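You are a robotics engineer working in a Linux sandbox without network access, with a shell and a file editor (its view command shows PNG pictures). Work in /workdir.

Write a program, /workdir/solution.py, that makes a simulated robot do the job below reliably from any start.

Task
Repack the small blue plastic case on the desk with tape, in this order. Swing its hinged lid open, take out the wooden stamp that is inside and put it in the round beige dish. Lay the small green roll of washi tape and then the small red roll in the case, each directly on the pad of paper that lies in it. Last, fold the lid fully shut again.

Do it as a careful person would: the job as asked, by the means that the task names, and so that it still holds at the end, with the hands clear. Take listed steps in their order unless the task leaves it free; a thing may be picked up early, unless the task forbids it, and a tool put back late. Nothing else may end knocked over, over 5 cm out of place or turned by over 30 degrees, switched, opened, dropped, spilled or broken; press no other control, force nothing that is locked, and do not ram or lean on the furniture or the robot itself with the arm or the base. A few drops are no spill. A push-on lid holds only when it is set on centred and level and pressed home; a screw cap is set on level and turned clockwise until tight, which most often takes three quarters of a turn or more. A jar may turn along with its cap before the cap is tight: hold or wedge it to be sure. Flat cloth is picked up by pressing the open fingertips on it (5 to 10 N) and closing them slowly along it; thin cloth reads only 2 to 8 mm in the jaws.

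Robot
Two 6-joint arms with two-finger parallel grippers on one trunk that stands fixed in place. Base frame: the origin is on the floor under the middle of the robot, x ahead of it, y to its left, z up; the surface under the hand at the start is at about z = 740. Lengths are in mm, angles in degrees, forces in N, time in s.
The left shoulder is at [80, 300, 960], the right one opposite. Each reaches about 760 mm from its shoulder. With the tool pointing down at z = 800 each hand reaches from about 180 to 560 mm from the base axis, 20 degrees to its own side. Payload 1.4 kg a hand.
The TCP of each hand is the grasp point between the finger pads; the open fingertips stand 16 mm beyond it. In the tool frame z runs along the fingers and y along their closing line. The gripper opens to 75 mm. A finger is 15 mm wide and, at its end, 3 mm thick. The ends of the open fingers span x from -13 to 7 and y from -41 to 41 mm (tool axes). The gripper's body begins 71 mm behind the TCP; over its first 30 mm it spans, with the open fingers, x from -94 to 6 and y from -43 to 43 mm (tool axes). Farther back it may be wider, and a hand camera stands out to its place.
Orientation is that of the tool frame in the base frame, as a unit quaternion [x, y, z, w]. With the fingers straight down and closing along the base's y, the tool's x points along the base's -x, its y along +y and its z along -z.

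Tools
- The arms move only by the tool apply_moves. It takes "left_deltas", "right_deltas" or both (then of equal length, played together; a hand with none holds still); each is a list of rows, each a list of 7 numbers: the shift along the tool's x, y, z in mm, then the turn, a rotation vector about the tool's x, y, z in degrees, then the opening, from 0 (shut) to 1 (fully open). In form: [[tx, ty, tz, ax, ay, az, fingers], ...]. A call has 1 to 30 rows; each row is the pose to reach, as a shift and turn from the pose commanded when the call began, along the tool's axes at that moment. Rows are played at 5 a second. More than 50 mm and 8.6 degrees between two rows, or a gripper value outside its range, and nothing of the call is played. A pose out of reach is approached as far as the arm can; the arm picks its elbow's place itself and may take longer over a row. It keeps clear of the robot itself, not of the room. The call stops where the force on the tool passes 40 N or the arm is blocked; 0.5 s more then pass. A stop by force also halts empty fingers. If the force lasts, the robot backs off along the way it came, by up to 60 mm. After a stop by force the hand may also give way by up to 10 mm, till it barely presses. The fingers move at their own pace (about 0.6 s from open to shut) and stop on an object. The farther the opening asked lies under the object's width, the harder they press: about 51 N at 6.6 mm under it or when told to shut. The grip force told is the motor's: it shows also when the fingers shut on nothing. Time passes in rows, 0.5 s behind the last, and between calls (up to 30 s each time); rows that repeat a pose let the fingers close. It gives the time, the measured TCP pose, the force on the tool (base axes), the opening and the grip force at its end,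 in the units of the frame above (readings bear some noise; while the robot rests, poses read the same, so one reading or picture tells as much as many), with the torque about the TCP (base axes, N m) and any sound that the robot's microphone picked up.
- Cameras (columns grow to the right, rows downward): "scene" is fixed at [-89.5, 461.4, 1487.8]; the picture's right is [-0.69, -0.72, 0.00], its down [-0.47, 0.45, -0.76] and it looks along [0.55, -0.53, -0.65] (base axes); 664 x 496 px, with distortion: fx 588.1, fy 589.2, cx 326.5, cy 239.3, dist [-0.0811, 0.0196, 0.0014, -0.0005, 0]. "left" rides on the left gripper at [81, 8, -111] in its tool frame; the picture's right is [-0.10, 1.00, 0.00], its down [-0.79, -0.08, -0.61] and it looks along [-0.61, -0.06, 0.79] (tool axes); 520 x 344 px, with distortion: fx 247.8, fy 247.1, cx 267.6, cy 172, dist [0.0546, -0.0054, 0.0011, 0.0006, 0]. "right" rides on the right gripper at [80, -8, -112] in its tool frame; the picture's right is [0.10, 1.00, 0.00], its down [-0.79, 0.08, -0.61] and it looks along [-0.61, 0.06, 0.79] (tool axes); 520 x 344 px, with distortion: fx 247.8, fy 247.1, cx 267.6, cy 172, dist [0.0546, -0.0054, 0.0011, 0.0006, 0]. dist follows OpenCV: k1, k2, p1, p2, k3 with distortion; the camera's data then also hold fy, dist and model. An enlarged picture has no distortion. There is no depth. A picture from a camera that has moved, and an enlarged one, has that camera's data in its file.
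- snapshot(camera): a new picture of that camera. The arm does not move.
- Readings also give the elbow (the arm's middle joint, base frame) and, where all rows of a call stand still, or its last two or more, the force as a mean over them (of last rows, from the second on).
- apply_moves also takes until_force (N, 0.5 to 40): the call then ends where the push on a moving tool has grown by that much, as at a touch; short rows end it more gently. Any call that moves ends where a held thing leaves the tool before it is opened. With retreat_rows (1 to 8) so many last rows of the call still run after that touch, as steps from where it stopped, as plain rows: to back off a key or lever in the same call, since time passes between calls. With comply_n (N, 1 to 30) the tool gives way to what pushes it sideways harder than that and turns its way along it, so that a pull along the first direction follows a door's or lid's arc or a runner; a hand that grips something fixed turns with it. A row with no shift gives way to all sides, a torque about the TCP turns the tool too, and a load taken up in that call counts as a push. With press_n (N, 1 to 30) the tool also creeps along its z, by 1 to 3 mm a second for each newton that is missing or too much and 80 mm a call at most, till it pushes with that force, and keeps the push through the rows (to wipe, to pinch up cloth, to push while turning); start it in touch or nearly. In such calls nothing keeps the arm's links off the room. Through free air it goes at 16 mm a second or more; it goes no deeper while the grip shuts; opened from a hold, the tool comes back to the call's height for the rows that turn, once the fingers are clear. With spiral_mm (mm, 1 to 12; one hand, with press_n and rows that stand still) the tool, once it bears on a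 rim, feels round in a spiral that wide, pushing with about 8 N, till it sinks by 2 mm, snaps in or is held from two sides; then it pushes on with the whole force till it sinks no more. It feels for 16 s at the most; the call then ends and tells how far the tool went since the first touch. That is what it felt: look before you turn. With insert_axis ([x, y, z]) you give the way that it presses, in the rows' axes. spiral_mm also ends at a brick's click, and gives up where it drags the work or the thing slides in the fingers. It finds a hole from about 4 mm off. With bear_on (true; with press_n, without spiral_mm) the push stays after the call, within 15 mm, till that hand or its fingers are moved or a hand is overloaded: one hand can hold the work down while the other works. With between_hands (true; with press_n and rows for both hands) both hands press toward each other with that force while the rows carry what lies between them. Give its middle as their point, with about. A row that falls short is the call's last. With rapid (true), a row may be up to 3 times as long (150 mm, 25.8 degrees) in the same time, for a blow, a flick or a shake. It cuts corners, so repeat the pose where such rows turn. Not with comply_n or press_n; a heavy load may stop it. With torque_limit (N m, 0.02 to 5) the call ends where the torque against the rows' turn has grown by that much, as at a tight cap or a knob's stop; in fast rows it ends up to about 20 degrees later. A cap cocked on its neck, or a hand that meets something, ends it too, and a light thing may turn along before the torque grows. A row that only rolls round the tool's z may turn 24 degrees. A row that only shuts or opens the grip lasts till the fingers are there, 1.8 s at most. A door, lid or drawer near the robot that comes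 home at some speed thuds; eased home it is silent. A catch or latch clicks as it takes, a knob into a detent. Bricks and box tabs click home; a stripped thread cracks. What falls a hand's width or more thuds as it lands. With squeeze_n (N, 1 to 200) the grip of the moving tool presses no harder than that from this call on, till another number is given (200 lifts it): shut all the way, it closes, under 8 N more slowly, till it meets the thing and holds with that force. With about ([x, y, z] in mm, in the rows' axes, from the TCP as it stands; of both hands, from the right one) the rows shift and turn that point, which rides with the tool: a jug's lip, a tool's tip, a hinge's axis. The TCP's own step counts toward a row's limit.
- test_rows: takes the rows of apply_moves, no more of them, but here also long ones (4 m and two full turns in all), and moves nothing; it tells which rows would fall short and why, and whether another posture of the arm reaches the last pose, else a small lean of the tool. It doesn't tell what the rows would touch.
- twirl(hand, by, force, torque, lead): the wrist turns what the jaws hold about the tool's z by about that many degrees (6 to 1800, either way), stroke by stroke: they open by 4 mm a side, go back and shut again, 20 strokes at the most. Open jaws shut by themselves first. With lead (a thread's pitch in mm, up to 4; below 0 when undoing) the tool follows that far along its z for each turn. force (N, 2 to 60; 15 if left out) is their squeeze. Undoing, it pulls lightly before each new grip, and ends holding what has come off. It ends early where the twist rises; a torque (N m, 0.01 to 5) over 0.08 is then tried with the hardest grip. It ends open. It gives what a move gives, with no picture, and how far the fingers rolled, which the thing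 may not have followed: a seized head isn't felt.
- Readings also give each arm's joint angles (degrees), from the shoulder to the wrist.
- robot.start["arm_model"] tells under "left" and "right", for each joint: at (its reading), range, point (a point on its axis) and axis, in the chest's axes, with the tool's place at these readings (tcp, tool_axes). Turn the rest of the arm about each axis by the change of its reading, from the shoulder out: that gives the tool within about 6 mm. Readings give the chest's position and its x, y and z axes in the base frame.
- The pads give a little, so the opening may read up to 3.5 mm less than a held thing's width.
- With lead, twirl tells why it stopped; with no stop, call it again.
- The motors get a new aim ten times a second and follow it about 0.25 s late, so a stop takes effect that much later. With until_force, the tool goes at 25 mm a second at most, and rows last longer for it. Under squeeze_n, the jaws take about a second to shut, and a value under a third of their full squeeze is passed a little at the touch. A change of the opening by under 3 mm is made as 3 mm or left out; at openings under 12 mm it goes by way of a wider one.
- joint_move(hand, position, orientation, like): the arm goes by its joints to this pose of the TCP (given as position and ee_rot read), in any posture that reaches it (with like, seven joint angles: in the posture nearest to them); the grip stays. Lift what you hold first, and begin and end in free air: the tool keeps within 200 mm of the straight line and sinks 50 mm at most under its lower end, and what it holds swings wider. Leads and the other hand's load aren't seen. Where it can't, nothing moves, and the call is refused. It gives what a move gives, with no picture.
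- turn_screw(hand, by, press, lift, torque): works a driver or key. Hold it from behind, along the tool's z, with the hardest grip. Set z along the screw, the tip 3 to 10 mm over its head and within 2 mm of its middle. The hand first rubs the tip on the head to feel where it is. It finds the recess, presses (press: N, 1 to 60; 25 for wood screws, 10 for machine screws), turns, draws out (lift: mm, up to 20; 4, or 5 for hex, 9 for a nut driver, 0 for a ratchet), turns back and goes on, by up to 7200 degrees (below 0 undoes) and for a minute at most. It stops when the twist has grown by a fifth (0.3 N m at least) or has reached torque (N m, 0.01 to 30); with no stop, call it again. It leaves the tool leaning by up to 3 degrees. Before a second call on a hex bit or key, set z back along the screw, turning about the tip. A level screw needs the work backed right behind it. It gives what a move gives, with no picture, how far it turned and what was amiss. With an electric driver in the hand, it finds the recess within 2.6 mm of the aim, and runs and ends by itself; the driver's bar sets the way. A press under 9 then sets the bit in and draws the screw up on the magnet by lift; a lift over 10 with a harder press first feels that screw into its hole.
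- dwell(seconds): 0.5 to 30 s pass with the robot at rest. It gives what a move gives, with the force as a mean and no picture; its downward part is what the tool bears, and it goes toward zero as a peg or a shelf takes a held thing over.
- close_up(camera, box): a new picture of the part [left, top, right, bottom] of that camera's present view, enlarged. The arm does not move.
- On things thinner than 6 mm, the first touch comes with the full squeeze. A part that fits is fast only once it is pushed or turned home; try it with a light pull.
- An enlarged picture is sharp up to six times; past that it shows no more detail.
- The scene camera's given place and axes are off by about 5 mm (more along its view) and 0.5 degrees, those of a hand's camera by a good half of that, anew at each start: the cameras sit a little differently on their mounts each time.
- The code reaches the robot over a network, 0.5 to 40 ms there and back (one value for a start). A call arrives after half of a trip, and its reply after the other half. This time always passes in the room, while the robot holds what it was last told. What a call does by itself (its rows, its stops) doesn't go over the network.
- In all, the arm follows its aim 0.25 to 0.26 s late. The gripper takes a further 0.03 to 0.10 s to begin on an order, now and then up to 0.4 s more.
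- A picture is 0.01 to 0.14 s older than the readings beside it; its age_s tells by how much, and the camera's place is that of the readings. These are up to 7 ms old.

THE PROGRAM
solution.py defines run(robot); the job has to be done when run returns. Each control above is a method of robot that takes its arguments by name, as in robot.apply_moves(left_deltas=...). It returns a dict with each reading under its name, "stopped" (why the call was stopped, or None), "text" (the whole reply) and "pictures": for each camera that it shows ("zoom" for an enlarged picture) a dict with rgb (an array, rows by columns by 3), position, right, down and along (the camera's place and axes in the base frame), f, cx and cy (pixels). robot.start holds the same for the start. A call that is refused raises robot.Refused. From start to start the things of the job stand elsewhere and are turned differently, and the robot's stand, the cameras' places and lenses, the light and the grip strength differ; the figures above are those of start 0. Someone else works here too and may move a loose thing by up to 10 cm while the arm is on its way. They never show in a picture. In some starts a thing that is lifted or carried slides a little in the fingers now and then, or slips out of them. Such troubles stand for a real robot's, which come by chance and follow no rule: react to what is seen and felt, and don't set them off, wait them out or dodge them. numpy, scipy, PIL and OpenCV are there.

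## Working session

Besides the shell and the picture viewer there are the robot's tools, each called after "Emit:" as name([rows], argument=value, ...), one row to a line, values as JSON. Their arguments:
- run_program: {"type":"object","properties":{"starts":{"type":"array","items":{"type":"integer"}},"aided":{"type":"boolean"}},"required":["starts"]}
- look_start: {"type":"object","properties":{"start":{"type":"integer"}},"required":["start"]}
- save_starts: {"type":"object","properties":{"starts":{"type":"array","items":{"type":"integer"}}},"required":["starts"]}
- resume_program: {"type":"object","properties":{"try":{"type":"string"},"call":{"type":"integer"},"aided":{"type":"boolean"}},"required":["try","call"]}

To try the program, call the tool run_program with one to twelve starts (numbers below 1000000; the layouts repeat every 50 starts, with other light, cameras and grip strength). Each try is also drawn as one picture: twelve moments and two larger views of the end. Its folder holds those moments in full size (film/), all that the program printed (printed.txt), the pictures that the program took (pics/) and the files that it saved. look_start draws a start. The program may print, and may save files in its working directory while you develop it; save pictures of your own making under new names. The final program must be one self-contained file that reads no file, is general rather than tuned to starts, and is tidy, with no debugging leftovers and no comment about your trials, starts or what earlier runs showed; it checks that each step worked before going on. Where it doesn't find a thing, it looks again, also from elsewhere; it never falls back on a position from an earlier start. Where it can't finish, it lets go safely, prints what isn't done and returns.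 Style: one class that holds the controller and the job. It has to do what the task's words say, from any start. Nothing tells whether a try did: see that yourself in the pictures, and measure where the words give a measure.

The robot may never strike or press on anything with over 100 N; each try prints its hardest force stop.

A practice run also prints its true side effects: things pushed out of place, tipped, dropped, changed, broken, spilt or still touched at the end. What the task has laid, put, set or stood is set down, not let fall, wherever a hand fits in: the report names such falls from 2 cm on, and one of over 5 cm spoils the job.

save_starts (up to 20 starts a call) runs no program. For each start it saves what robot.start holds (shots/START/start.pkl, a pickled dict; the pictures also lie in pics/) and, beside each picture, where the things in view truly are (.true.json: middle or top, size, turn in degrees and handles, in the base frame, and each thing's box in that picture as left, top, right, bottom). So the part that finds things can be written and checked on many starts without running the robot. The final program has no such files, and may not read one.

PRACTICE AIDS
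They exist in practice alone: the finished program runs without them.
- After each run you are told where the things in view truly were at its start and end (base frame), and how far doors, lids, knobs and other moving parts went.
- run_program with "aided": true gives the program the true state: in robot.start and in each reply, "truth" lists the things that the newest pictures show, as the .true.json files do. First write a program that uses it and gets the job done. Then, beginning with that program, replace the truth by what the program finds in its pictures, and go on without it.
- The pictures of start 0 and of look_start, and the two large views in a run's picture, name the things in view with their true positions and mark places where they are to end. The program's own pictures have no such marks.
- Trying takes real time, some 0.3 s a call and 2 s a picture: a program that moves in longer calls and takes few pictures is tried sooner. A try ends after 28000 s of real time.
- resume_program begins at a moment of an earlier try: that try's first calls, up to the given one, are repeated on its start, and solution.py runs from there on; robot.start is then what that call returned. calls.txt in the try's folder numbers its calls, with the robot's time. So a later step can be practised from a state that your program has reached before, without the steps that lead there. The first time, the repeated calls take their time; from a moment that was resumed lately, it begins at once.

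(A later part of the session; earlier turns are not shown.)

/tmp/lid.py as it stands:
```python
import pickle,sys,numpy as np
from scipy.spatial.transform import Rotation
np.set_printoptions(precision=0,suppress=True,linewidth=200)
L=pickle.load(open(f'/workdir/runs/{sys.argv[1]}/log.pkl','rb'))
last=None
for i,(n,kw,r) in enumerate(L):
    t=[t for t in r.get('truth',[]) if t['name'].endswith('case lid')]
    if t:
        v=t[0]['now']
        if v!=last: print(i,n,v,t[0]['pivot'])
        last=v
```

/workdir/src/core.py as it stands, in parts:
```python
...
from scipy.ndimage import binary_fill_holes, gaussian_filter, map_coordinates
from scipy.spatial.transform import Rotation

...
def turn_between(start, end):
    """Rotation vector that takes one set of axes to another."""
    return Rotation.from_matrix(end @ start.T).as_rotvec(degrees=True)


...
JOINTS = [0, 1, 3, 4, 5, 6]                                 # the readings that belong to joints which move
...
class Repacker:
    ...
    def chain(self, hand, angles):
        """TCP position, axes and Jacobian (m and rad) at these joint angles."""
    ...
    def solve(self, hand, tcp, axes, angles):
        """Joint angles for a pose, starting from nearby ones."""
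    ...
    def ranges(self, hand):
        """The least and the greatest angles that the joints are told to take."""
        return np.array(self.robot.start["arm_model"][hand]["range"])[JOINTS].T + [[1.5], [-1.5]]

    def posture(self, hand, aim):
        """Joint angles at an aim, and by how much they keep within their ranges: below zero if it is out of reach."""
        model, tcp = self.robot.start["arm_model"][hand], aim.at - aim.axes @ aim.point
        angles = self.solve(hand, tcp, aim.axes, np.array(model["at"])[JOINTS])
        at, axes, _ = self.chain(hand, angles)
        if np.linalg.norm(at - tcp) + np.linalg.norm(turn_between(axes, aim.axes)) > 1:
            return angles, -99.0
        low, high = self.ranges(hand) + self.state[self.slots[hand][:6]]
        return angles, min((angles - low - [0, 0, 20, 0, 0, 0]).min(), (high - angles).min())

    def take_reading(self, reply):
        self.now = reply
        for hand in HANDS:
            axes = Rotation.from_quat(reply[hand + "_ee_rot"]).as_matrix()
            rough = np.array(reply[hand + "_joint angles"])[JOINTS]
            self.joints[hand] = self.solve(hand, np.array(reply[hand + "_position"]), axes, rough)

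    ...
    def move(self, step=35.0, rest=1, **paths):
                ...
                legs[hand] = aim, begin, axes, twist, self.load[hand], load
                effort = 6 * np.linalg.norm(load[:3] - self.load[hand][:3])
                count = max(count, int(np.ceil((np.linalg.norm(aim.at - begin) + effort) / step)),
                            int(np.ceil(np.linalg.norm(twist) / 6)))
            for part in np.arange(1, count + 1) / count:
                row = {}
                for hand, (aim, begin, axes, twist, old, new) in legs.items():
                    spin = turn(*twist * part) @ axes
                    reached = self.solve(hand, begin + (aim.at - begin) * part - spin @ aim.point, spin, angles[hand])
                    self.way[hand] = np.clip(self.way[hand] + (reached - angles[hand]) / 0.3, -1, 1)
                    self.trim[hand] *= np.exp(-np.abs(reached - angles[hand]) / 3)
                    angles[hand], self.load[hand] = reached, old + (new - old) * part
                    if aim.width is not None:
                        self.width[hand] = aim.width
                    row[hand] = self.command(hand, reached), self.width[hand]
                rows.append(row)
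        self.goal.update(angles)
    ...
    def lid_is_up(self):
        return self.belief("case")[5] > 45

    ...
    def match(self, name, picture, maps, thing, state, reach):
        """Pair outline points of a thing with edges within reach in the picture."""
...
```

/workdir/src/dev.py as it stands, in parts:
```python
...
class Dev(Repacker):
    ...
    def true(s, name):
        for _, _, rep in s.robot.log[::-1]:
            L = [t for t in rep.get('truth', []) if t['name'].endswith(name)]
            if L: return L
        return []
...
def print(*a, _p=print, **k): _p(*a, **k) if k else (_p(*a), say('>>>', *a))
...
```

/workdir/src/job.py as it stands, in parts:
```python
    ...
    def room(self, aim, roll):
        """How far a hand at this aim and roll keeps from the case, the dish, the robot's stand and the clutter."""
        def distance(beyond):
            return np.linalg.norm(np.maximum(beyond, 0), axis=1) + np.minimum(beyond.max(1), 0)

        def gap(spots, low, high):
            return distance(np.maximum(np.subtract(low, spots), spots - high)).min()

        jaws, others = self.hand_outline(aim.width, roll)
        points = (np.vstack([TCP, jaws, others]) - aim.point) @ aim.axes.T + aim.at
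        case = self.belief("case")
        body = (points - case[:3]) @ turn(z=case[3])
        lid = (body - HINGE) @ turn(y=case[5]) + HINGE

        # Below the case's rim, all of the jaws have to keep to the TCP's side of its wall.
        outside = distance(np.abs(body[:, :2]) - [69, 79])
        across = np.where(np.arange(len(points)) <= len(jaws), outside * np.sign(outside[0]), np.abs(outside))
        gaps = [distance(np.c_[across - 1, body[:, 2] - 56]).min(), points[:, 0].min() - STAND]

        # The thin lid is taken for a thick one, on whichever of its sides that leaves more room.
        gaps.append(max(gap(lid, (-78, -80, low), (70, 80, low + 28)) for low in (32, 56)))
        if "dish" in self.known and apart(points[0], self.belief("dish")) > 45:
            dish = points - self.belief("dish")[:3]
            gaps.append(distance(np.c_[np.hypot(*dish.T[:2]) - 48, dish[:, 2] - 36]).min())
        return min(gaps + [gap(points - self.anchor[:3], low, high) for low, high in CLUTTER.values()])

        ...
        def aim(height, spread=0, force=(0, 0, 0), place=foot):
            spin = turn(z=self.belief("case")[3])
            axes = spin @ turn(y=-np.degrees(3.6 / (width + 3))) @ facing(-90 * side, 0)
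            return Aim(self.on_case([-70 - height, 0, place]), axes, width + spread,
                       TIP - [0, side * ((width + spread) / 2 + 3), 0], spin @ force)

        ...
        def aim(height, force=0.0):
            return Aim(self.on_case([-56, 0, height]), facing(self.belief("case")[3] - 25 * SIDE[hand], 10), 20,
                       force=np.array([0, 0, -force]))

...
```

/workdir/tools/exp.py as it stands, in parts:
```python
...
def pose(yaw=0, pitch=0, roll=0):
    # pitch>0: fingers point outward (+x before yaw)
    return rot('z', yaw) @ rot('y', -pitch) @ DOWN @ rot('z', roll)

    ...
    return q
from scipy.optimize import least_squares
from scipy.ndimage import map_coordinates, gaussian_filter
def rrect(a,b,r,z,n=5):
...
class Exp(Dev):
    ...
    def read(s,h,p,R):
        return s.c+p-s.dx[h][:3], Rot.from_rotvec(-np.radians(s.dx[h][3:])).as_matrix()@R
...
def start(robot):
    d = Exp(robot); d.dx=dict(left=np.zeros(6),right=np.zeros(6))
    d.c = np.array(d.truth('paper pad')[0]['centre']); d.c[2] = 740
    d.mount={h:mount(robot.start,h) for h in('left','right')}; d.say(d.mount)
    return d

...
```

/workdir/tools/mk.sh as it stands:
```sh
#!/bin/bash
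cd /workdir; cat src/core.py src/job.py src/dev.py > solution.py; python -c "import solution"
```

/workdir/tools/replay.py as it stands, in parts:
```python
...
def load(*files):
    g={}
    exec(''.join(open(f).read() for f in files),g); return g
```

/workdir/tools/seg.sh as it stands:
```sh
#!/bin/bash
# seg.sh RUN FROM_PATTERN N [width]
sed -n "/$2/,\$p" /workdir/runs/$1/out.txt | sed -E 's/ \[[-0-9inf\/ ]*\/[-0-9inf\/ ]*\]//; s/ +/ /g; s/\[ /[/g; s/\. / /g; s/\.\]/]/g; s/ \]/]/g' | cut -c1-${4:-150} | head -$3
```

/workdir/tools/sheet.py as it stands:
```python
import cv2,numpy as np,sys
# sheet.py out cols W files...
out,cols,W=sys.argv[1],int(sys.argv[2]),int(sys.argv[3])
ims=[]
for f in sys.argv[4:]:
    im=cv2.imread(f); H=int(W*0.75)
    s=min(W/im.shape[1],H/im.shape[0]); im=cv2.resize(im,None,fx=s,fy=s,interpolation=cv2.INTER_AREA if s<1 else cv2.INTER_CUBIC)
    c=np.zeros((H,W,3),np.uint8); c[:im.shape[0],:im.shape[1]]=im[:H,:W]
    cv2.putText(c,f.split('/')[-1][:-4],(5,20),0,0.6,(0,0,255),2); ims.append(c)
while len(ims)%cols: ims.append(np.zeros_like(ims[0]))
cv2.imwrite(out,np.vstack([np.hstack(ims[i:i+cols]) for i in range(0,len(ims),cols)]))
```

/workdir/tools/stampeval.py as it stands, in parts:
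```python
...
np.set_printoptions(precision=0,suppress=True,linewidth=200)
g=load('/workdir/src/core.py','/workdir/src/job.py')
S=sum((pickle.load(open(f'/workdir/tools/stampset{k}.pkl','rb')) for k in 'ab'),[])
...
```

```bash
cd /workdir; python /tmp/lid.py 066_start48; tools/seg.sh 066_start48 "== stow right green" 62 150
```

```text
0 start -0.0 [582.0, 20.0, 797.0]
41 apply_moves 0.6 [469.0, 20.0, 738.0]
42 apply_moves 2.5 [469.0, 20.0, 738.0]
43 apply_moves 3.0 [469.0, 20.0, 738.0]
44 apply_moves 2.6 [469.0, 20.0, 738.0]
62 apply_moves 6.3 [545.0, 20.0, 797.0]
63 apply_moves 13.1 [551.0, 20.0, 797.0]
64 apply_moves 106.2 [552.0, 20.0, 797.0]
65 apply_moves 89.5 [552.0, 20.0, 797.0]
80 apply_moves 90.5 [552.0, 20.0, 797.0]
81 apply_moves 91.1 [552.0, 20.0, 797.0]
119 apply_moves 141.7 [552.0, 20.0, 797.0]
121 apply_moves 141.6 [552.0, 20.0, 797.0]
123 apply_moves 141.9 [551.0, 22.0, 797.0]
124 apply_moves 142.1 [551.0, 22.0, 797.0]
== stow right green
== pick right green
== sight right green
 #96 198.8 r tcp [410.3 -160.2 833.4] err [-0.3 -1 -1.6] defl 5 F [-0.6, -0.5, 1.4] w 74.9 0.0
#97 see r green ok 0.85>0.89 [426.8 -146.9 740 0] d [1.8 -3.9 -0] yaw 157.0 tilt 0
 #98 201.7 r tcp [404.3 -155.3 790.2] err [-2.1 -1 -1.4] defl 5 F [0.2, -0.4, 3.3] w 69.9 0.0
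#99 see r green ok 0.89>0.88 [426.5 -146.6 740 0] d [1.5 -3.6 -0] yaw 157.0 tilt 0
 #100 203.3 r tcp [413.9 -150.7 785.6] err [-0.3 0.4 0.7] defl 3 F [-1.5, -2.0, 2.0] w 69.9 0.1
#101 see r green ok 0.88>0.88 [426.3 -146.6 740 0] d [1.3 -3.6 -0] yaw 157.0 tilt 0
 #102 205.1 r tcp [419.7 -148.2 769.7] err [-1.9 0.1 -0.3] defl 4 F [-2.2, -1.8, 2.4] w 69.9 0.0
 #103 206.4 r tcp [422.4 -147.6 758.3] err [0.8 0.8 0.3] defl 3 F [-0.1, -1.1, 1.9] w 69.9 0.1
 #104 209.2 r tcp [423.2 -145.7 758.8] err [1.6 2.6 0.9] defl 4 F [-2.3, -1.3, 0.1] w 47.3 15.1
 #105 213.2 r tcp [455.9 43.2 840.5] err [-0.5 1.1 -0.6] defl 4 F [-4.0, -3.5, 0.9] w 47.3 14.7
#106 see r case ok 0.79>0.64 [482.7 20.9 740.1 -1.5 0 91.5] dpiv [2.7 -1 0.1] dtab [4.5 -1.1 0.1] lid 91.1
== put right
 #107 216.4 r tcp [466 44.3 793.4] err [-1.1 -1.2 -1.7] defl 4 F [-3.9, -2.2, 1.0] w 47.3 14.9
 #108 217.8 r tcp [468.1 45.8 787.3] err [1 0.3 0.3] defl 6 F [-3.0, -2.2, 1.3] w 47.3 15.7
 #109 219.1 r tcp [467.4 45.3 781.8] err [0.3 -0.1 0.8] defl 8 F [-0.7, 0.3, 1.6] w 47.3 14.5
 #110 220.9 r tcp [464.8 43.4 774] err [-2.3 -2.1 -1] defl 14 F [-1.7, -1.3, 3.7] w 47.3 14.7
 #111 222.2 r tcp [464.6 43.4 773.5] err [-2.4 -2.1 -1.5] defl 13 F [-3.4, -1.8, 3.3] w 56.2 0.1
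 #112 223.9 r tcp [459.5 40.4 798] err [-4.4 -4.1 -5.7] defl 9 F [5.5, 5.7, -3.1] w 56.2 0.0
 #113 225.0 r tcp [454.3 49.7 835.9] err [0.7 0.6 0.2] defl 8 F [2.5, 3.2, -1.7] w 56.2 0.1
 #114 227.4 r tcp [423.3 -4.1 890.7] err [-0.3 0.1 0] defl 3 F [-4.4, -3.4, -0.9] w 74.9 0.0
#115 see r case ok 0.95>0.95 [482.8 21.1 740.1 -1.3 0 91.5] dpiv [2.8 -0.6 0.1] dtab [4.7 -0.7 0.1] lid 91.1
#115 in_case green ok [467.3 43.5 756.1 0] off berth [-2.1 -3] d [3.3 -0.5 0.1] yaw 155.0 tilt 0
 #116 232.9 r tcp [441.9 -246.7 924.5] err [2 -1.2 -1.2] defl 4 F [4.3, 1.0, 1.2] w 74.9 0.0
== stow right red
== pick right red
== sight right red
 #117 236.5 r tcp [509.3 -176.3 835.6] err [-0.3 -0.8 0.6] defl 7 F [-0.7, 0.9, 2.0] w 74.9 0.1
#118 see r red ok 0.83>0.88 [618 -116.9 740 0] d [2 -0.9 -0] yaw 57.0 tilt 0
 #119 242.1 r tcp [596 -117.7 793.5] err [-0.2 -0.8 1.9] defl 10 F [0.2, 0.3, 3.2] w 68.9 0.1
#120 see r red ok 0.94>0.93 [619.3 -116.7 740 0] d [3.3 -0.7 -0] yaw 57.0 tilt 0
 #121 243.9 r tcp [605.5 -116.7 785.8] err [-0.8 -0.1 0.9] defl 5 F [-5.7, -2.7, -0.1] w 68.9 0.1
#122 see r red ok 0.91>0.93 [619 -117 740 0] d [3 -1 -0] yaw 57.0 tilt 0
 #123 245.7 r tcp [613.1 -118.8 770.5] err [-1 -1.8 0.5] defl 5 F [-5.6, -2.5, 1.6] w 68.9 0.1
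 #124 247.1 r tcp [614.5 -118.5 760.2] err [0.4 -1.5 2.3] defl 7 F [-5.8, -2.7, 3.2] w 68.9 0.0
 #125 249.8 r tcp [615.8 -116.9 759.3] err [1.8 0.2 1.3] defl 6 F [-5.8, -2.3, 1.6] w 46.3 14.8
 #126 254.8 r tcp [495.1 2.5 840.2] err [0.5 -1.1 -1.4] defl 3 F [-4.0, -3.7, 0.4] w 46.0 14.7
#127 see r case ok 0.20>0.08 [482.9 21.5 740.2 -1.1 0 91.5] dpiv [3.9 -1.9 0.2] dtab [-109.3 -2 58.1] lid 142.1
== put right
 #128 257.6 r tcp [503.8 0.6 795.7] err [-0.6 -1 0.3] defl 8 F [0.1, 1.2, 1.1] w 46.0 14.9
 #129 259.0 r tcp [503.6 0 787.6] err [-0.7 -1.6 0.2] defl 8 F [-1.0, -0.3, 1.4] w 46.0 14.6
 #130 260.4 r tcp [503.5 0.1 781.3] err [-0.9 -1.5 -0.2] defl 8 F [-0.9, 0.8, 1.4] w 46.0 14.9
 #131 262.1 r tcp [502.3 0.2 776.4] err [-2 -1.5 0.9] defl 15 F [-2.0, -1.2, 3.8] w 46.0 14.4
 #132 263.7 r tcp [502.6 0.4 777] err [-1.8 -1.3 1.6] defl 16 F [-0.2, 0.0, 0.9] w 56.2 0.1
 #133 265.2 r tcp [500.4 -0 800.2] err [-0.6 -2.3 -4] defl 11 F [2.3, 1.6, -2.6] w 56.2 0.1
 #134 266.4 r tcp [496.5 1.4 836.9] err [-1.1 0.8 -1.7] defl 10 F [-0.3, -0.8, -1.8] w 56.2 0.1
 #135 270.1 r tcp [423.6 -3.5 891.6] err [-0.3 0.5 0.9] defl 4 F [-4.3, -3.9, -1.8] w 74.9 0.2
#136 see r case ok 0.75>0.69 [483.6 21.9 740.2 -0.9 0 91.5] dpiv [4.6 -1.2 0.2] dtab [-108.6 -1.3 58.1] lid 142.1
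#136 in_case red ok [505.2 -0.4 756.2 0] off berth [-3 -2] d [3.2 -0.4 0.2] yaw 45.0 tilt 0
 #137 275.8 r tcp [440.1 -246.4 923.5] err [0.2 -0.9 -2.1] defl 4 F [5.0, 0.8, -0.7] w 74.9 0.0
== shut_lid
 #138 277.3 r tcp [437.3 -245.3 922.6] err [-2.6 0.3 -3.1] defl 6 F [-0.5, -0.8, -1.5] w 74.9 0.1
 #139 281.1 l tcp [426.5 50 891.1] err [1 0.6 0.4] defl 3 F [-2.4, 2.6, -0.5] w 74.6 0.2
#140 see l case ok 0.89>0.88 [482.5 22.5 740.2 -0.3 0 92] dpiv [3.5 0.1 0.2] dtab [-108.3 0.1 58.1] lid 142.1
== lower_lid left
 #141 286.1 l tcp [543.1 50 972.2] err [0.2 0.3 1.6] defl 9 F [-2.0, 0.0, 1.4] w 55.6 0.0
 #142 288.1 l tcp [560 24.2 937.8] err [0 2.1 -1.6] defl 4 F [-4.6, 2.8, -0.2] w 55.6 0.1
 #143 290.4 l tcp [563.5 22.9 940.1] err [3.5 0.8 0.6] defl 4 F [-4.0, 1.3, 0.6] w 31.7 0.1
 #144 295.2 l tcp [411.2 24.5 833] err [0.2 1.7 -0.5] defl 6 F [1.0, 1.6, 2.9] w 31.7 0.1
 #145 298.0 l tcp [384.4 27.5 837.7] err [0.3 1.4 -1.4] defl 4 F [3.6, -1.4, -2.3] w 37.7 0.0
```

```bash
cd /workdir && ls runs/065_start42/film; cat runs/065_start42/calls.txt | sed -n 20,56p | tr '\n' ';'; echo; cd runs/065_start42; python ../../tools/sheet.py /workdir/view/s.jpg 3 520 pics/034_left.png pics/035_right.png pics/040_left.png pics/042_left.png pics/058_left.png pics/062_left.png pics/063_right.png pics/064_scene.png film/04_*.png
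```

```text
00_0s.png
01_1s.png
02_29s.png
03_54s.png
04_84s.png
05_110s.png
06_136s.png
07_158s.png
08_177s.png
09_191s.png
10_209s.png
11_231s.png
20 18.0 s snapshot;21 21.4 s apply_moves;22 21.4 s snapshot;23 23.7 s snapshot;24 27.7 s apply_moves;25 28.8 s apply_moves;26 30.6 s apply_moves;27 37.2 s apply_moves;28 40.1 s apply_moves;29 40.1 s snapshot;30 41.9 s snapshot;31 48.2 s apply_moves;32 53.8 s apply_moves;33 53.9 s snapshot;34 57.2 s apply_moves;35 57.2 s snapshot;36 59.9 s apply_moves;37 60.8 s apply_moves;38 61.7 s apply_moves;39 62.6 s apply_moves;40 63.8 s apply_moves;41 67.1 s apply_moves;42 68.0 s apply_moves;43 68.9 s apply_moves;44 69.8 s apply_moves;45 70.7 s apply_moves;46 71.6 s apply_moves;47 75.6 s apply_moves;48 75.6 s snapshot;49 79.8 s apply_moves;50 84.4 s apply_moves;51 84.5 s snapshot;52 86.3 s snapshot;53 88.5 s snapshot;54 88.6 s snapshot;55 88.7 s snapshot;56 91.4 s apply_moves;
```

View /workdir/view/s.jpg

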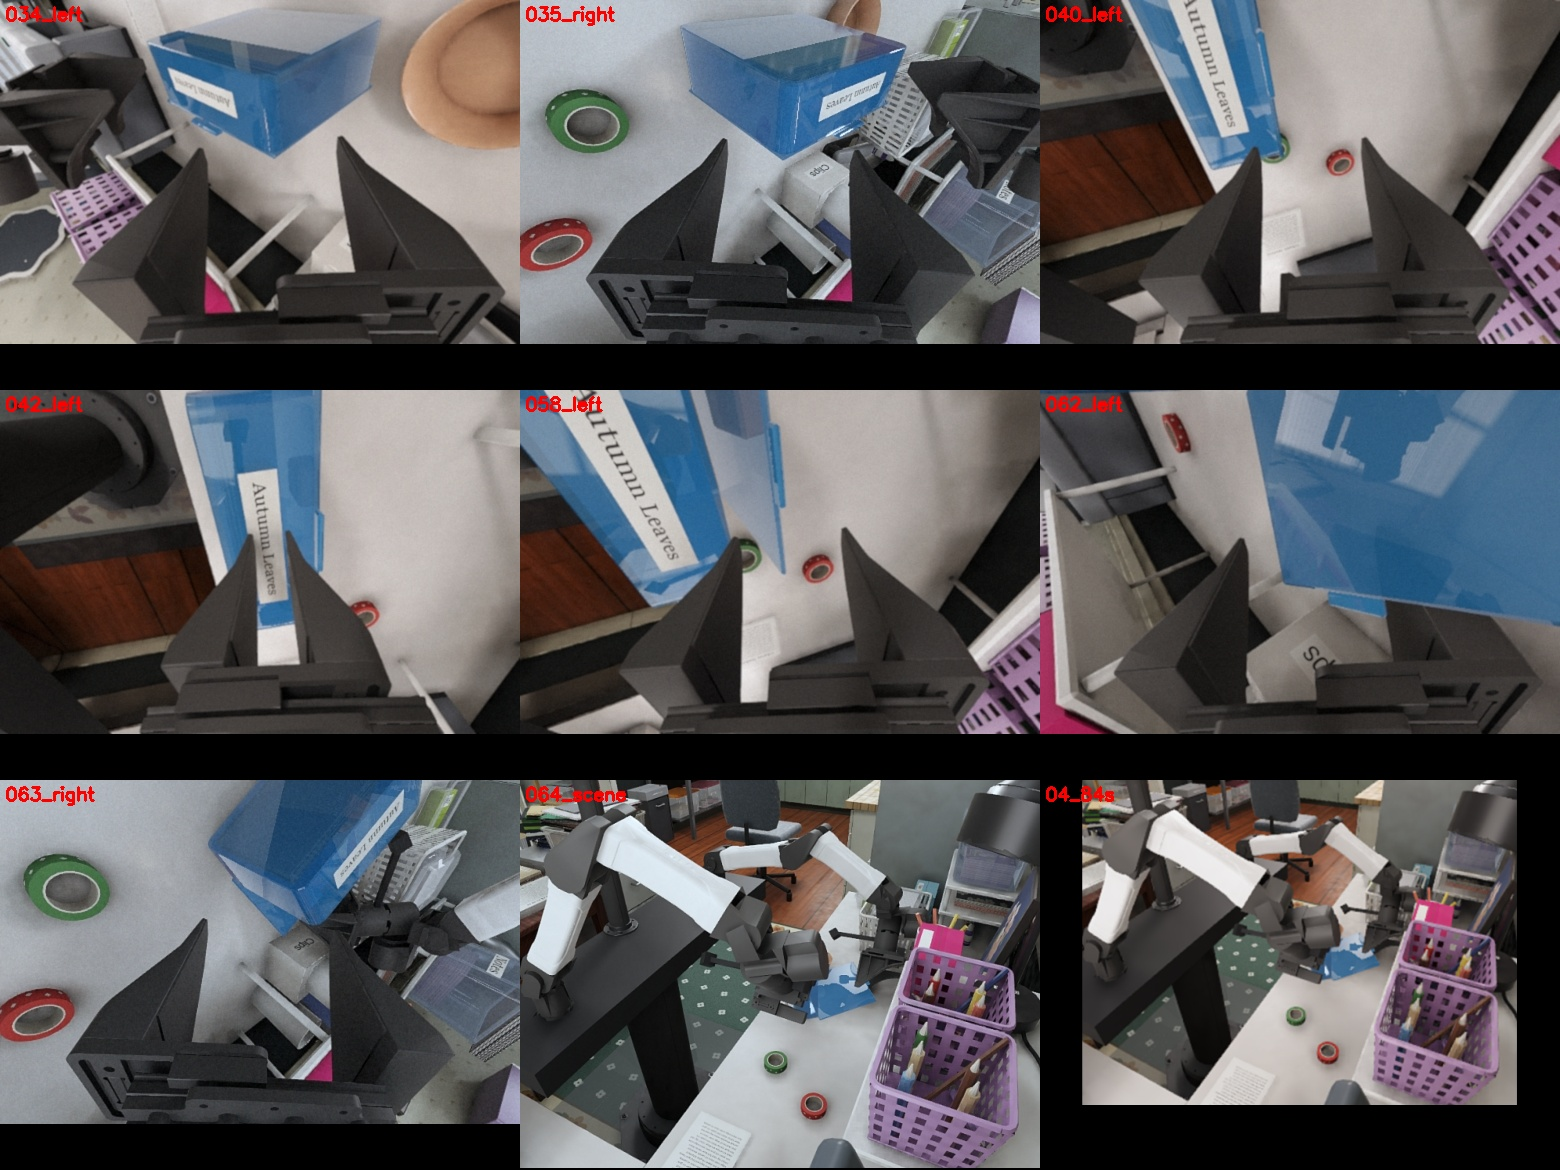

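```bash
cd /workdir && python /tmp/sweep.py 066_start48 119 right | cut -c1-120; tools/seg.sh 066_start42 "== pry" 32 150
```

```text
apply_moves 22
== pry 29 2
 #31 48.9 r tcp [448.5 -249.7 923.3] err [-0.3 1.5 -2.3] defl 2 F [-4.9, -0.5, -1.0] w 75.0 0.1
 #32 54.3 l tcp [469.6 -3.8 938.5] err [17 -15.6 -7.7] defl 6 F [6.9, -4.4, 0.7] w 58.0 0.1
#33 see l case ok 0.42>0.35 [348.1 12.5 740 0.1 90 -0] dpiv [11.1 -5.3 0] dtab [11.1 -5.3 0] lid -0.0
 #34 57.9 l tcp [452.7 14.1 910.6] err [-3.4 1.5 -3.2] defl 7 F [-3.7, 2.4, -1.1] w 18.1 0.1
#35 see l case ok 0.61>0.65 [355.9 6.6 740.1 1 88.8 -0] dpiv [18.9 -9.2 1.3] dtab [16 -9.2 1.3] lid -0.0
 #36 61.0 l tcp [462.3 6.7 916.4] err [1.4 -1.7 6.9] defl 9 F [0.6, -0.9, 2.0] w 18.1 0.0
 #37 61.9 l tcp [460.1 9.7 907.6] err [-0.9 1.2 -1.9] defl 5 F [-0.4, 0.8, -1.5] w 18.1 0.1
 #38 62.8 l tcp [461.9 8.6 911.4] err [0.9 0.2 1.9] defl 5 F [-0.1, 0.1, 0.5] w 18.1 0.1
 #39 63.8 l tcp [460.5 9 907.3] err [-0.4 0.6 -2.2] defl 5 F [2.8, -2.4, 0.1] w 18.1 0.0
 #40 64.9 l tcp [460.7 9.8 902.7] err [-0.5 1.4 4.2] defl 2 F [4.4, -4.4, 1.5] w 18.1 0.6
 #41 68.2 l tcp [460.5 9.9 908.9] err [-0.6 1.5 10.4] defl 77 F [-2.9, 0.7, 19.9] w 17.8 0.1
 #42 69.3 l tcp [459.3 11 908.9] err [-1.9 2.6 10.4] defl 97 F [-1.4, -0.7, 27.8] w 17.8 0.0
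 #43 70.2 l tcp [460.3 11.1 906.8] err [-2.3 2.6 8] defl 101 F [-1.8, -1.4, 28.4] w 20.4 0.1
 #44 71.2 l tcp [461.2 10.8 906.9] err [-3 2.3 7.9] defl 101 F [-2.1, -1.5, 28.7] w 24.1 0.2
 #45 72.2 l tcp [463.1 10.8 908] err [-2.5 2.4 8.8] defl 102 F [-2.4, -1.3, 29.1] w 26.9 0.1
 #46 73.1 l tcp [463.8 11.2 906.4] err [-3.3 2.7 6.9] defl 100 F [-6.9, 0.7, 27.2] w 29.6 0.0
 #47 77.5 l tcp [485.5 -15.7 945.5] err [32.2 -26.5 0.7] defl 7 F [-1.7, 2.0, -1.7] w 58.0 0.1
#48 see l case ok 0.41>0.33 [356.4 4.1 740.1 0 89.1 2.6] dpiv [19.4 -13.8 1.1] dtab [16.7 -13.8 1] lid 2.6
 #49 81.8 l tcp [444.5 156.3 939.5] err [-8.5 4.1 -9.9] defl 12 F [-0.3, 0.3, -3.8] w 58.0 0.0
== lay_case
 #50 86.0 l tcp [457.9 115.4 907.5] err [-1.1 1.4 -5] defl 5 F [5.0, -0.4, -0.4] w 75.0 0.0
 #50 86.0 r tcp [460.2 -106.5 911.1] err [1 -0.9 -1.4] defl 6 F [0.4, -0.2, 2.2] w 75.0 0.0
#51 see l case ok 0.74>0.73 [355.9 5.3 740.2 0.6 89 2.6] dpiv [18.9 -11.4 1.2] dtab [16 -11.4 1.1] lid 2.6
#52 see r case ok 0.79>0.76 [349.8 10.8 740.2 0.1 89.5 2.6] dpiv [12.8 -7 0.7] dtab [11.2 -7 0.5] lid 2.6
 #53 92.6 l tcp [458.7 86.1 891.6] err [-1.2 1.4 -0.3] defl 6 F [-2.1, 0.2, 1.7] w 75.0 0.1
 #53 92.6 r tcp [459.8 -63.8 891.9] err [-0.2 -1 -0.1] defl 7 F [-0.7, -1.0, 1.8] w 75.0 0.2
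 #54 93.8 l tcp [457.5 77 890] err [-2.3 1.3 -2] defl 4 F [-5.7, 1.6, 0.6] w 75.0 0.0
 #54 93.8 r tcp [457.4 -55 889.4] err [-2.7 -1.2 -2.5] defl 4 F [-5.7, -1.3, -0.8] w 75.0 0.0
 #55 95.5 l tcp [458.2 77.1 889.2] err [-1.7 1.4 -2.8] defl 34 F [-5.3, 9.5, -0.8] w 75.0 0.3
 #55 95.5 r tcp [458.8 -55.3 888.2] err [-1.2 -1.5 -3.7] defl 36 F [-2.4, -9.2, 0.5] w 75.0 0.4
 #57 105.5 l tcp [447.4 79.1 813.3] err [-2.2 -0.6 -2.5] defl 33 F [-5.5, 7.1, 1.1] w 75.0 0.4Traceback (most recent call last):
  File "/tmp/sweep.py", line 14, in <module>
    p0=np.array(prev[hand+'_position']); R0=Rotation.from_quat(prev[hand+'_ee_rot']).as_matrix()
                ~~~~^^^^^^^^^^^^^^^^^^
KeyError: 'right_position'
```

```bash
cd /workdir && cat > solution.py <<'E'
def run(robot):
    for t in robot.start.get("truth", []):
        if "case" in t["name"] or "stamp" in t["name"]:
            print({k: t[k] for k in t if k in ("name", "centre", "tilt", "yaw", "now", "pivot", "handles")})
    print(robot.start["text"][:700])
E
```

```text
(no output)
```

Emit:
resume_program(try="runs/065_start42", call=46, aided=true)

```text
start 42: the program ran to its end; ended at 72 s after 0 calls; force stops 0; side effects: project case tipped; paper pad tipped; rubber stamp tipped; paper pad was pushed out of place; project case was pushed out of place; project case is still touched; picture: runs/067_start42/film.png
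truly, at the start (base frame, mm): autumn leaves project case lid middle [509.0, 20.0, 798.0], turned to -0.0 degrees (shut 0.0, open 170.0); rubber stamp middle [510.0, 20.0, 771.0], turned -180.0 degrees; sorting dish middle [431.0, 181.0, 758.0], turned -37.0 degrees; washi tape middle [473.0, -147.0, 747.0], turned 92.0 degrees; paper pad middle [510.0, 20.0, 750.0], turned -90.0 degrees; washi tape middle [581.0, -211.0, 747.0], turned 119.0 degrees; class card middle [450.0, -380.0, 741.0], turned -180.0 degrees; sequin packet middle [586.0, 435.0, 875.0], turned 179.0 degrees; sequin packet middle [582.0, 437.0, 846.0], turned 180.0 degrees; sequin packet middle [586.0, 436.0, 817.0], turned 178.0 degrees; sequin packet middle [581.0, 443.0, 788.0], turned -179.0 degrees; basket middle [585.0, 440.0, 802.0], turned -90.0 degrees; sequin packet middle [582.0, 439.0, 759.0], turned -178.0 degrees; stapler arm middle [685.0, 289.0, 781.0], turned to -0.0 degrees (shut 0.0, open 9.0); stapler middle [685.0, 290.0, 756.0], turned -100.0 degrees; project case middle [510.0, 20.0, 768.0], turned -90.0 degrees
truly, at the end (base frame, mm): autumn leaves project case lid middle [473.0, 19.0, 811.0], turned to 4.5 degrees (shut 0.0, open 170.0); rubber stamp middle [442.0, 21.0, 769.0], turned -180.0 degrees; sorting dish middle [431.0, 181.0, 758.0], turned -37.0 degrees; washi tape middle [473.0, -147.0, 747.0], turned 92.0 degrees; paper pad middle [419.0, 18.0, 799.0], turned -89.0 degrees; washi tape middle [581.0, -211.0, 747.0], turned 119.0 degrees; project case middle [437.0, 19.0, 810.0], turned -89.0 degrees; class card middle [450.0, -380.0, 741.0], turned -180.0 degrees; gem box middle [715.0, -15.0, 982.0], turned -90.0 degrees; coloured pencil middle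 [708.0, 140.0, 910.0], turned -56.0 degrees; coloured pencil middle [698.0, 164.0, 910.0], turned -176.0 degrees; gel pen middle [705.0, -159.0, 979.0], turned -31.0 degrees; pen cup middle [710.0, 155.0, 890.0], turned 180.0 degrees; gel pen middle [720.0, -268.0, 1006.0], turned 180.0 degrees; gel pen middle [717.0, -190.0, 1006.0], turned -177.0 degrees; gel pen middle [720.0, -300.0, 1006.0], turned 180.0 degrees
truly, parts that move: autumn leaves project case lid turns from 0 (shut) to 170 (open) degrees: -0 at the start, -0 to 4.5 on the way, 4.5 at the end; stapler arm turns from 0 (shut) to 9 (open) degrees: -0 at the start, -0 to -0 on the way, -0 at the end
{'name': 'autumn leaves project case lid', 'centre': [473.0, 19.0, 811.0], 'handles': [[479.0, 19.0, 886.0]], 'pivot': [466.0, 19.0, 738.0], 'now': 4.5}
{'name': 'rubber stamp', 'centre': [442.0, 21.0, 769.0], 'yaw': -180.0, 'tilt': 90}
{'name': 'project case', 'centre': [437.0, 19.0, 810.0], 'yaw': -89.0, 'tilt': 90}
t: 71.6
left_position: [456.7, 31.1, 889.1]
left_ee_rot: [0.685, 0.726, 0.061, 0.005]
left_force: [-4.2, 1.1, 29.4]
left_moment: [-0.29, 0.03, 0.02]
left_width: 29.6
left_grip_force: 0.0
left_joint angles: [40.4, 62.7, 0.0, 31.2, 85.2, 97.0, -46.4]
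left_elbow: [254.0, 135.2, 1081.0]
right_position: [444.2, -245.2, 922.6]
right_ee_rot: [-0.024, 0.995, -0.006, 0.096]
right_force: [-3.2, -0.8, -0.5]
right_moment: [-0.04, -0.04, -0.05]
right_width: 75.0
right_grip_force: 0.1
right_joint angles: [8.4, 25.9, 0.0, 84.8, 58.4, 92.0, 5.4]
right_elbow: [194.0, -280.0, 1197.1]
left joints allow a turn about the tool's z of: [70.0, -20.0]
chest position: [-0.4, -0.0, 960.1]
chest axes: [[1.0, 0.0, 0.000
```

```bash
cd /workdir && tools/mk.sh; python - <<'E'
import pickle,numpy as np,glob,re
np.set_printoptions(precision=1,suppress=True,linewidth=200)
L=pickle.load(open('runs/066_start42/log.pkl','rb'))
print(L[0][2]['arm_model']['left']['range'])
for n in (32,34,36,46,47,49): print(n,L[n][2]['left_joint angles'])
E
echo; for f in runs/064_*/out.txt runs/066_*/out.txt runs/063*/out.txt; do python - "$f" <<'E'
import sys,re,numpy as np
sec='';out=[]
for l in open(sys.argv[1]):
    if l.startswith('=='): sec=l.split()[1]
    m=re.match(r'  #(\d+) \S+ (\w) tcp \[(.*?)\] err \[(.*?)\] defl (\d+)',l)
    if m:
        e=np.array(m[4].split(),float)
        if np.linalg.norm(e)>9 and int(m[5])<25: out.append(f"#{m[1]}{m[2]} {sec} {np.round(e).astype(int).tolist()} d{m[5]}")
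print(sys.argv[1][5:16],'; '.join(out))
E
done
```

```text
[[-148.0, 173.0], [-88.0, 118.0], [0.0, 0.0], [2.0, 175.0], [-88.0, 88.0], [2.0, 178.0], [-118.0, 118.0]]
32 [42.2, 60.3, 0.0, 25.0, 85.5, 97.2, -44.5]
34 [41.8, 55.9, 0.0, 41.0, 81.8, 97.4, -45.4]
36 [41.6, 60.1, 0.0, 31.0, 85.7, 97.5, -44.6]
46 [41.4, 62.3, 0.0, 31.9, 84.9, 98.0, -44.9]
47 [41.9, 60.7, 0.0, 23.5, 82.8, 97.9, -44.3]
49 [14.2, 28.5, 0.0, 78.3, 71.0, 62.2, -69.9]

064_start34 
064_start38 
064_start85 #119r put [-2, -6, -7] d11
064_start86 
064_start87 
064_start89 
066_start42 #32l pry [17, -16, -8] d6; #47l pry [32, -26, 1] d7; #49l pry [-8, 4, -10] d12; #118r put [-4, -5, -9] d12
066_start48 #156l lower_lid [4, 1, 10] d5; #169l shut_lid [0, 1, -11] d13; #182l shut_lid [3, -1, 9] d5; #259l shut_lid [4, 0, 9] d5; #264l shut_lid [3, 0, 9] d4
063_start82 #138l sight [8, -4, 8] d16; #139l sight [8, -4, 8] d16; #147l put [-6, -1, -7] d3
063_start84 #105l sight [6, -3, 9] d17; #106l sight [7, -2, 8] d15; #121l sight [10, -2, 11] d20; #122l sight [11, -2, 10] d20
```

```bash
cd /workdir && grep -n -B2 -A3 "gap(lid" keep/src_052/job.py; cat tools/replay.py | head -20; python - <<'E'
import pickle
L=pickle.load(open('/workdir/tools/layouts.pkl','rb')); print(len(L)); print(L[:3]); print([l[0] for l in L])
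E
ls shots | tr '\n' ' '
```

```text
23-        body = (points - case[:3]) @ turn(z=case[3])
24-        lid = (body - HINGE) @ turn(y=case[5]) + HINGE
25:        gaps = [gap(lid, (-78, -80, 56), (70, 80, 60)), points[:, 0].min() - STAND]
26-        gaps += [gap(points - self.anchor[:3], low, high) for low, high in CLUTTER.values()]
27-        for (axis, half), sign in product(enumerate((70, 80)), (1, -1)):
28-            low, high = np.array([-70.0, -80, 0]), np.array([70.0, 80, 56])
import pickle,sys,os
class Replay:
    class Refused(Exception): pass
    def __init__(s,run):
        s.log=pickle.load(open(f'/workdir/runs/{run}/log.pkl','rb')); s.start=s.log[0][2]; s.i=0
    def __getattr__(s,name):
        def f(**kw):
            s.i+=1
            if s.i>=len(s.log): raise StopIteration
            assert s.log[s.i][0]==name,(s.i,name,s.log[s.i][0])
            return s.log[s.i][2]
        return f
def load(*files):
    g={}
    exec(''.join(open(f).read() for f in files),g); return g
30
[(0, [410, 20], [(-32, 209)], [(-53, -164), (112, -266)]), (1, [460, 20], [(-30, 224)], [(-70, -283), (75, -243)]), (2, [410, 20], [(31, 166)], [(-100, -293), (51, -136)])]
[0, 1, 2, 3, 4, 5, 6, 7, 8, 9, 10, 11, 12, 13, 14, 15, 16, 17, 18, 19, 20, 21, 22, 23, 24, 25, 26, 27, 28, 29]
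0 1 10 11 12 13 14 15 16 17 18 19 2 20 21 22 23 24 25 26 27 28 29 3 4 5 6 7 8 9 
```

Emit:
save_starts(starts=[30,31,32,33,34,35,36,37,38,39,40,41,42,43,44,45,46,47,48,49])

```text
shots/30: start.pkl, pics/000_scene.true.json, pics/000_right.true.json, pics/000_left.true.json
shots/31: start.pkl, pics/000_scene.true.json, pics/000_right.true.json, pics/000_left.true.json
shots/32: start.pkl, pics/000_scene.true.json, pics/000_right.true.json, pics/000_left.true.json
shots/33: start.pkl, pics/000_scene.true.json, pics/000_right.true.json, pics/000_left.true.json
shots/34: start.pkl, pics/000_scene.true.json, pics/000_right.true.json, pics/000_left.true.json
shots/35: start.pkl, pics/000_scene.true.json, pics/000_right.true.json, pics/000_left.true.json
shots/36: start.pkl, pics/000_scene.true.json, pics/000_right.true.json, pics/000_left.true.json
shots/37: start.pkl, pics/000_scene.true.json, pics/000_right.true.json, pics/000_left.true.json
shots/38: start.pkl, pics/000_scene.true.json, pics/000_right.true.json, pics/000_left.true.json
shots/39: start.pkl, pics/000_scene.true.json, pics/000_right.true.json, pics/000_left.true.json
shots/40: start.pkl, pics/000_scene.true.json, pics/000_right.true.json, pics/000_left.true.json
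shots/41: start.pkl, pics/000_scene.true.json, pics/000_right.true.json, pics/000_left.true.json
shots/42: start.pkl, pics/000_scene.true.json, pics/000_right.true.json, pics/000_left.true.json
shots/43: start.pkl, pics/000_scene.true.json, pics/000_right.true.json, pics/000_left.true.json
shots/44: start.pkl, pics/000_scene.true.json, pics/000_right.true.json, pics/000_left.true.json
shots/45: start.pkl, pics/000_scene.true.json, pics/000_right.true.json, pics/000_left.true.json
shots/46: start.pkl, pics/000_scene.true.json, pics/000_right.true.json, pics/000_left.true.json
shots/47: start.pkl, pics/000_scene.true.json, pics/000_right.true.json, pics/000_left.true.json
shots/48: start.pkl, pics/000_scene.true.json, pics/000_right.true.json, pics/000_left.true.json
shots/49: start.pkl, pics/000_scene.true.json, pics/000_right.true.json, pics/000_left.true.json
```

```bash
cd /workdir && python - <<'E'
p='src/core.py'; s=open(p).read()
s=s.replace("from scipy.spatial.transform import Rotation","from scipy.optimize import least_squares\nfrom scipy.spatial.transform import Rotation")
old=s[s.index('    def posture(self, hand, aim):'):s.index('    def take_reading')]
new='''    def limits(self, hand):
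        """The same as true angles, with the elbow kept bent."""
        return self.ranges(hand) + self.state[self.slots[hand][:6]] + np.outer([1, 0], [0, 0, 20, 0, 0, 0])

    def reach(self, hand, tcp, axes, angles):
        """Joint angles within the limits for a pose. Rather than miss the place, the tool leans."""
        def miss(trial):
            at, spin, _ = self.chain(hand, trial)
            return np.r_[tcp - at, 0.5 * turn_between(spin, axes)]

        limits, found = self.limits(hand), self.solve(hand, tcp, axes, angles)
        if (found == found.clip(*limits)).all():
            return found
        return least_squares(miss, angles.clip(*limits), bounds=limits, max_nfev=25).x

    def posture(self, hand, aim):
        """Joint angles at an aim, and by how much they keep within their limits: below zero if it is out of reach."""
        model, tcp = self.robot.start["arm_model"][hand], aim.at - aim.axes @ aim.point
        angles = self.solve(hand, tcp, aim.axes, np.array(model["at"])[JOINTS])
        at, axes, _ = self.chain(hand, angles)
        if np.linalg.norm(at - tcp) + np.linalg.norm(turn_between(axes, aim.axes)) > 1:
            return angles, -99.0
        low, high = self.limits(hand)
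        return angles, min((angles - low).min(), (high - angles).min())

'''
s=s.replace(old,new)
s=s.replace("reached = self.solve(hand, begin + (aim.at - begin) * part - spin @ aim.point, spin, angles[hand])","reached = self.reach(hand, begin + (aim.at - begin) * part - spin @ aim.point, spin, angles[hand])")
open(p,'w').write(s)
p='src/job.py'; s=open(p).read()
s=s.replace('''        # The thin lid is taken for a thick one, on whichever of its sides that leaves more room.
        gaps.append(max(gap(lid, (-78, -80, low), (70, 80, low + 28)) for low in (32, 56)))
''','''        # The hands come from the front, so they would get behind the upright lid only through it.
        gaps.append(gap(lid, (-78, -80, 56), (70, 80, 300 if self.lid_is_up() else 60)))
''')
open(p,'w').write(s)
E
ls shots/0/pics; python - <<'E'
import json
t=json.load(open('/workdir/shots/0/pics/000_scene.true.json'))
print(type(t), t[:1] if isinstance(t,list) else list(t)[:5])
E
```

```text
000_left.json
000_left.png
000_left.true.json
000_right.json
000_right.png
000_right.true.json
000_scene.json
000_scene.png
000_scene.true.json
<class 'dict'> ['time_s', 'things']
```

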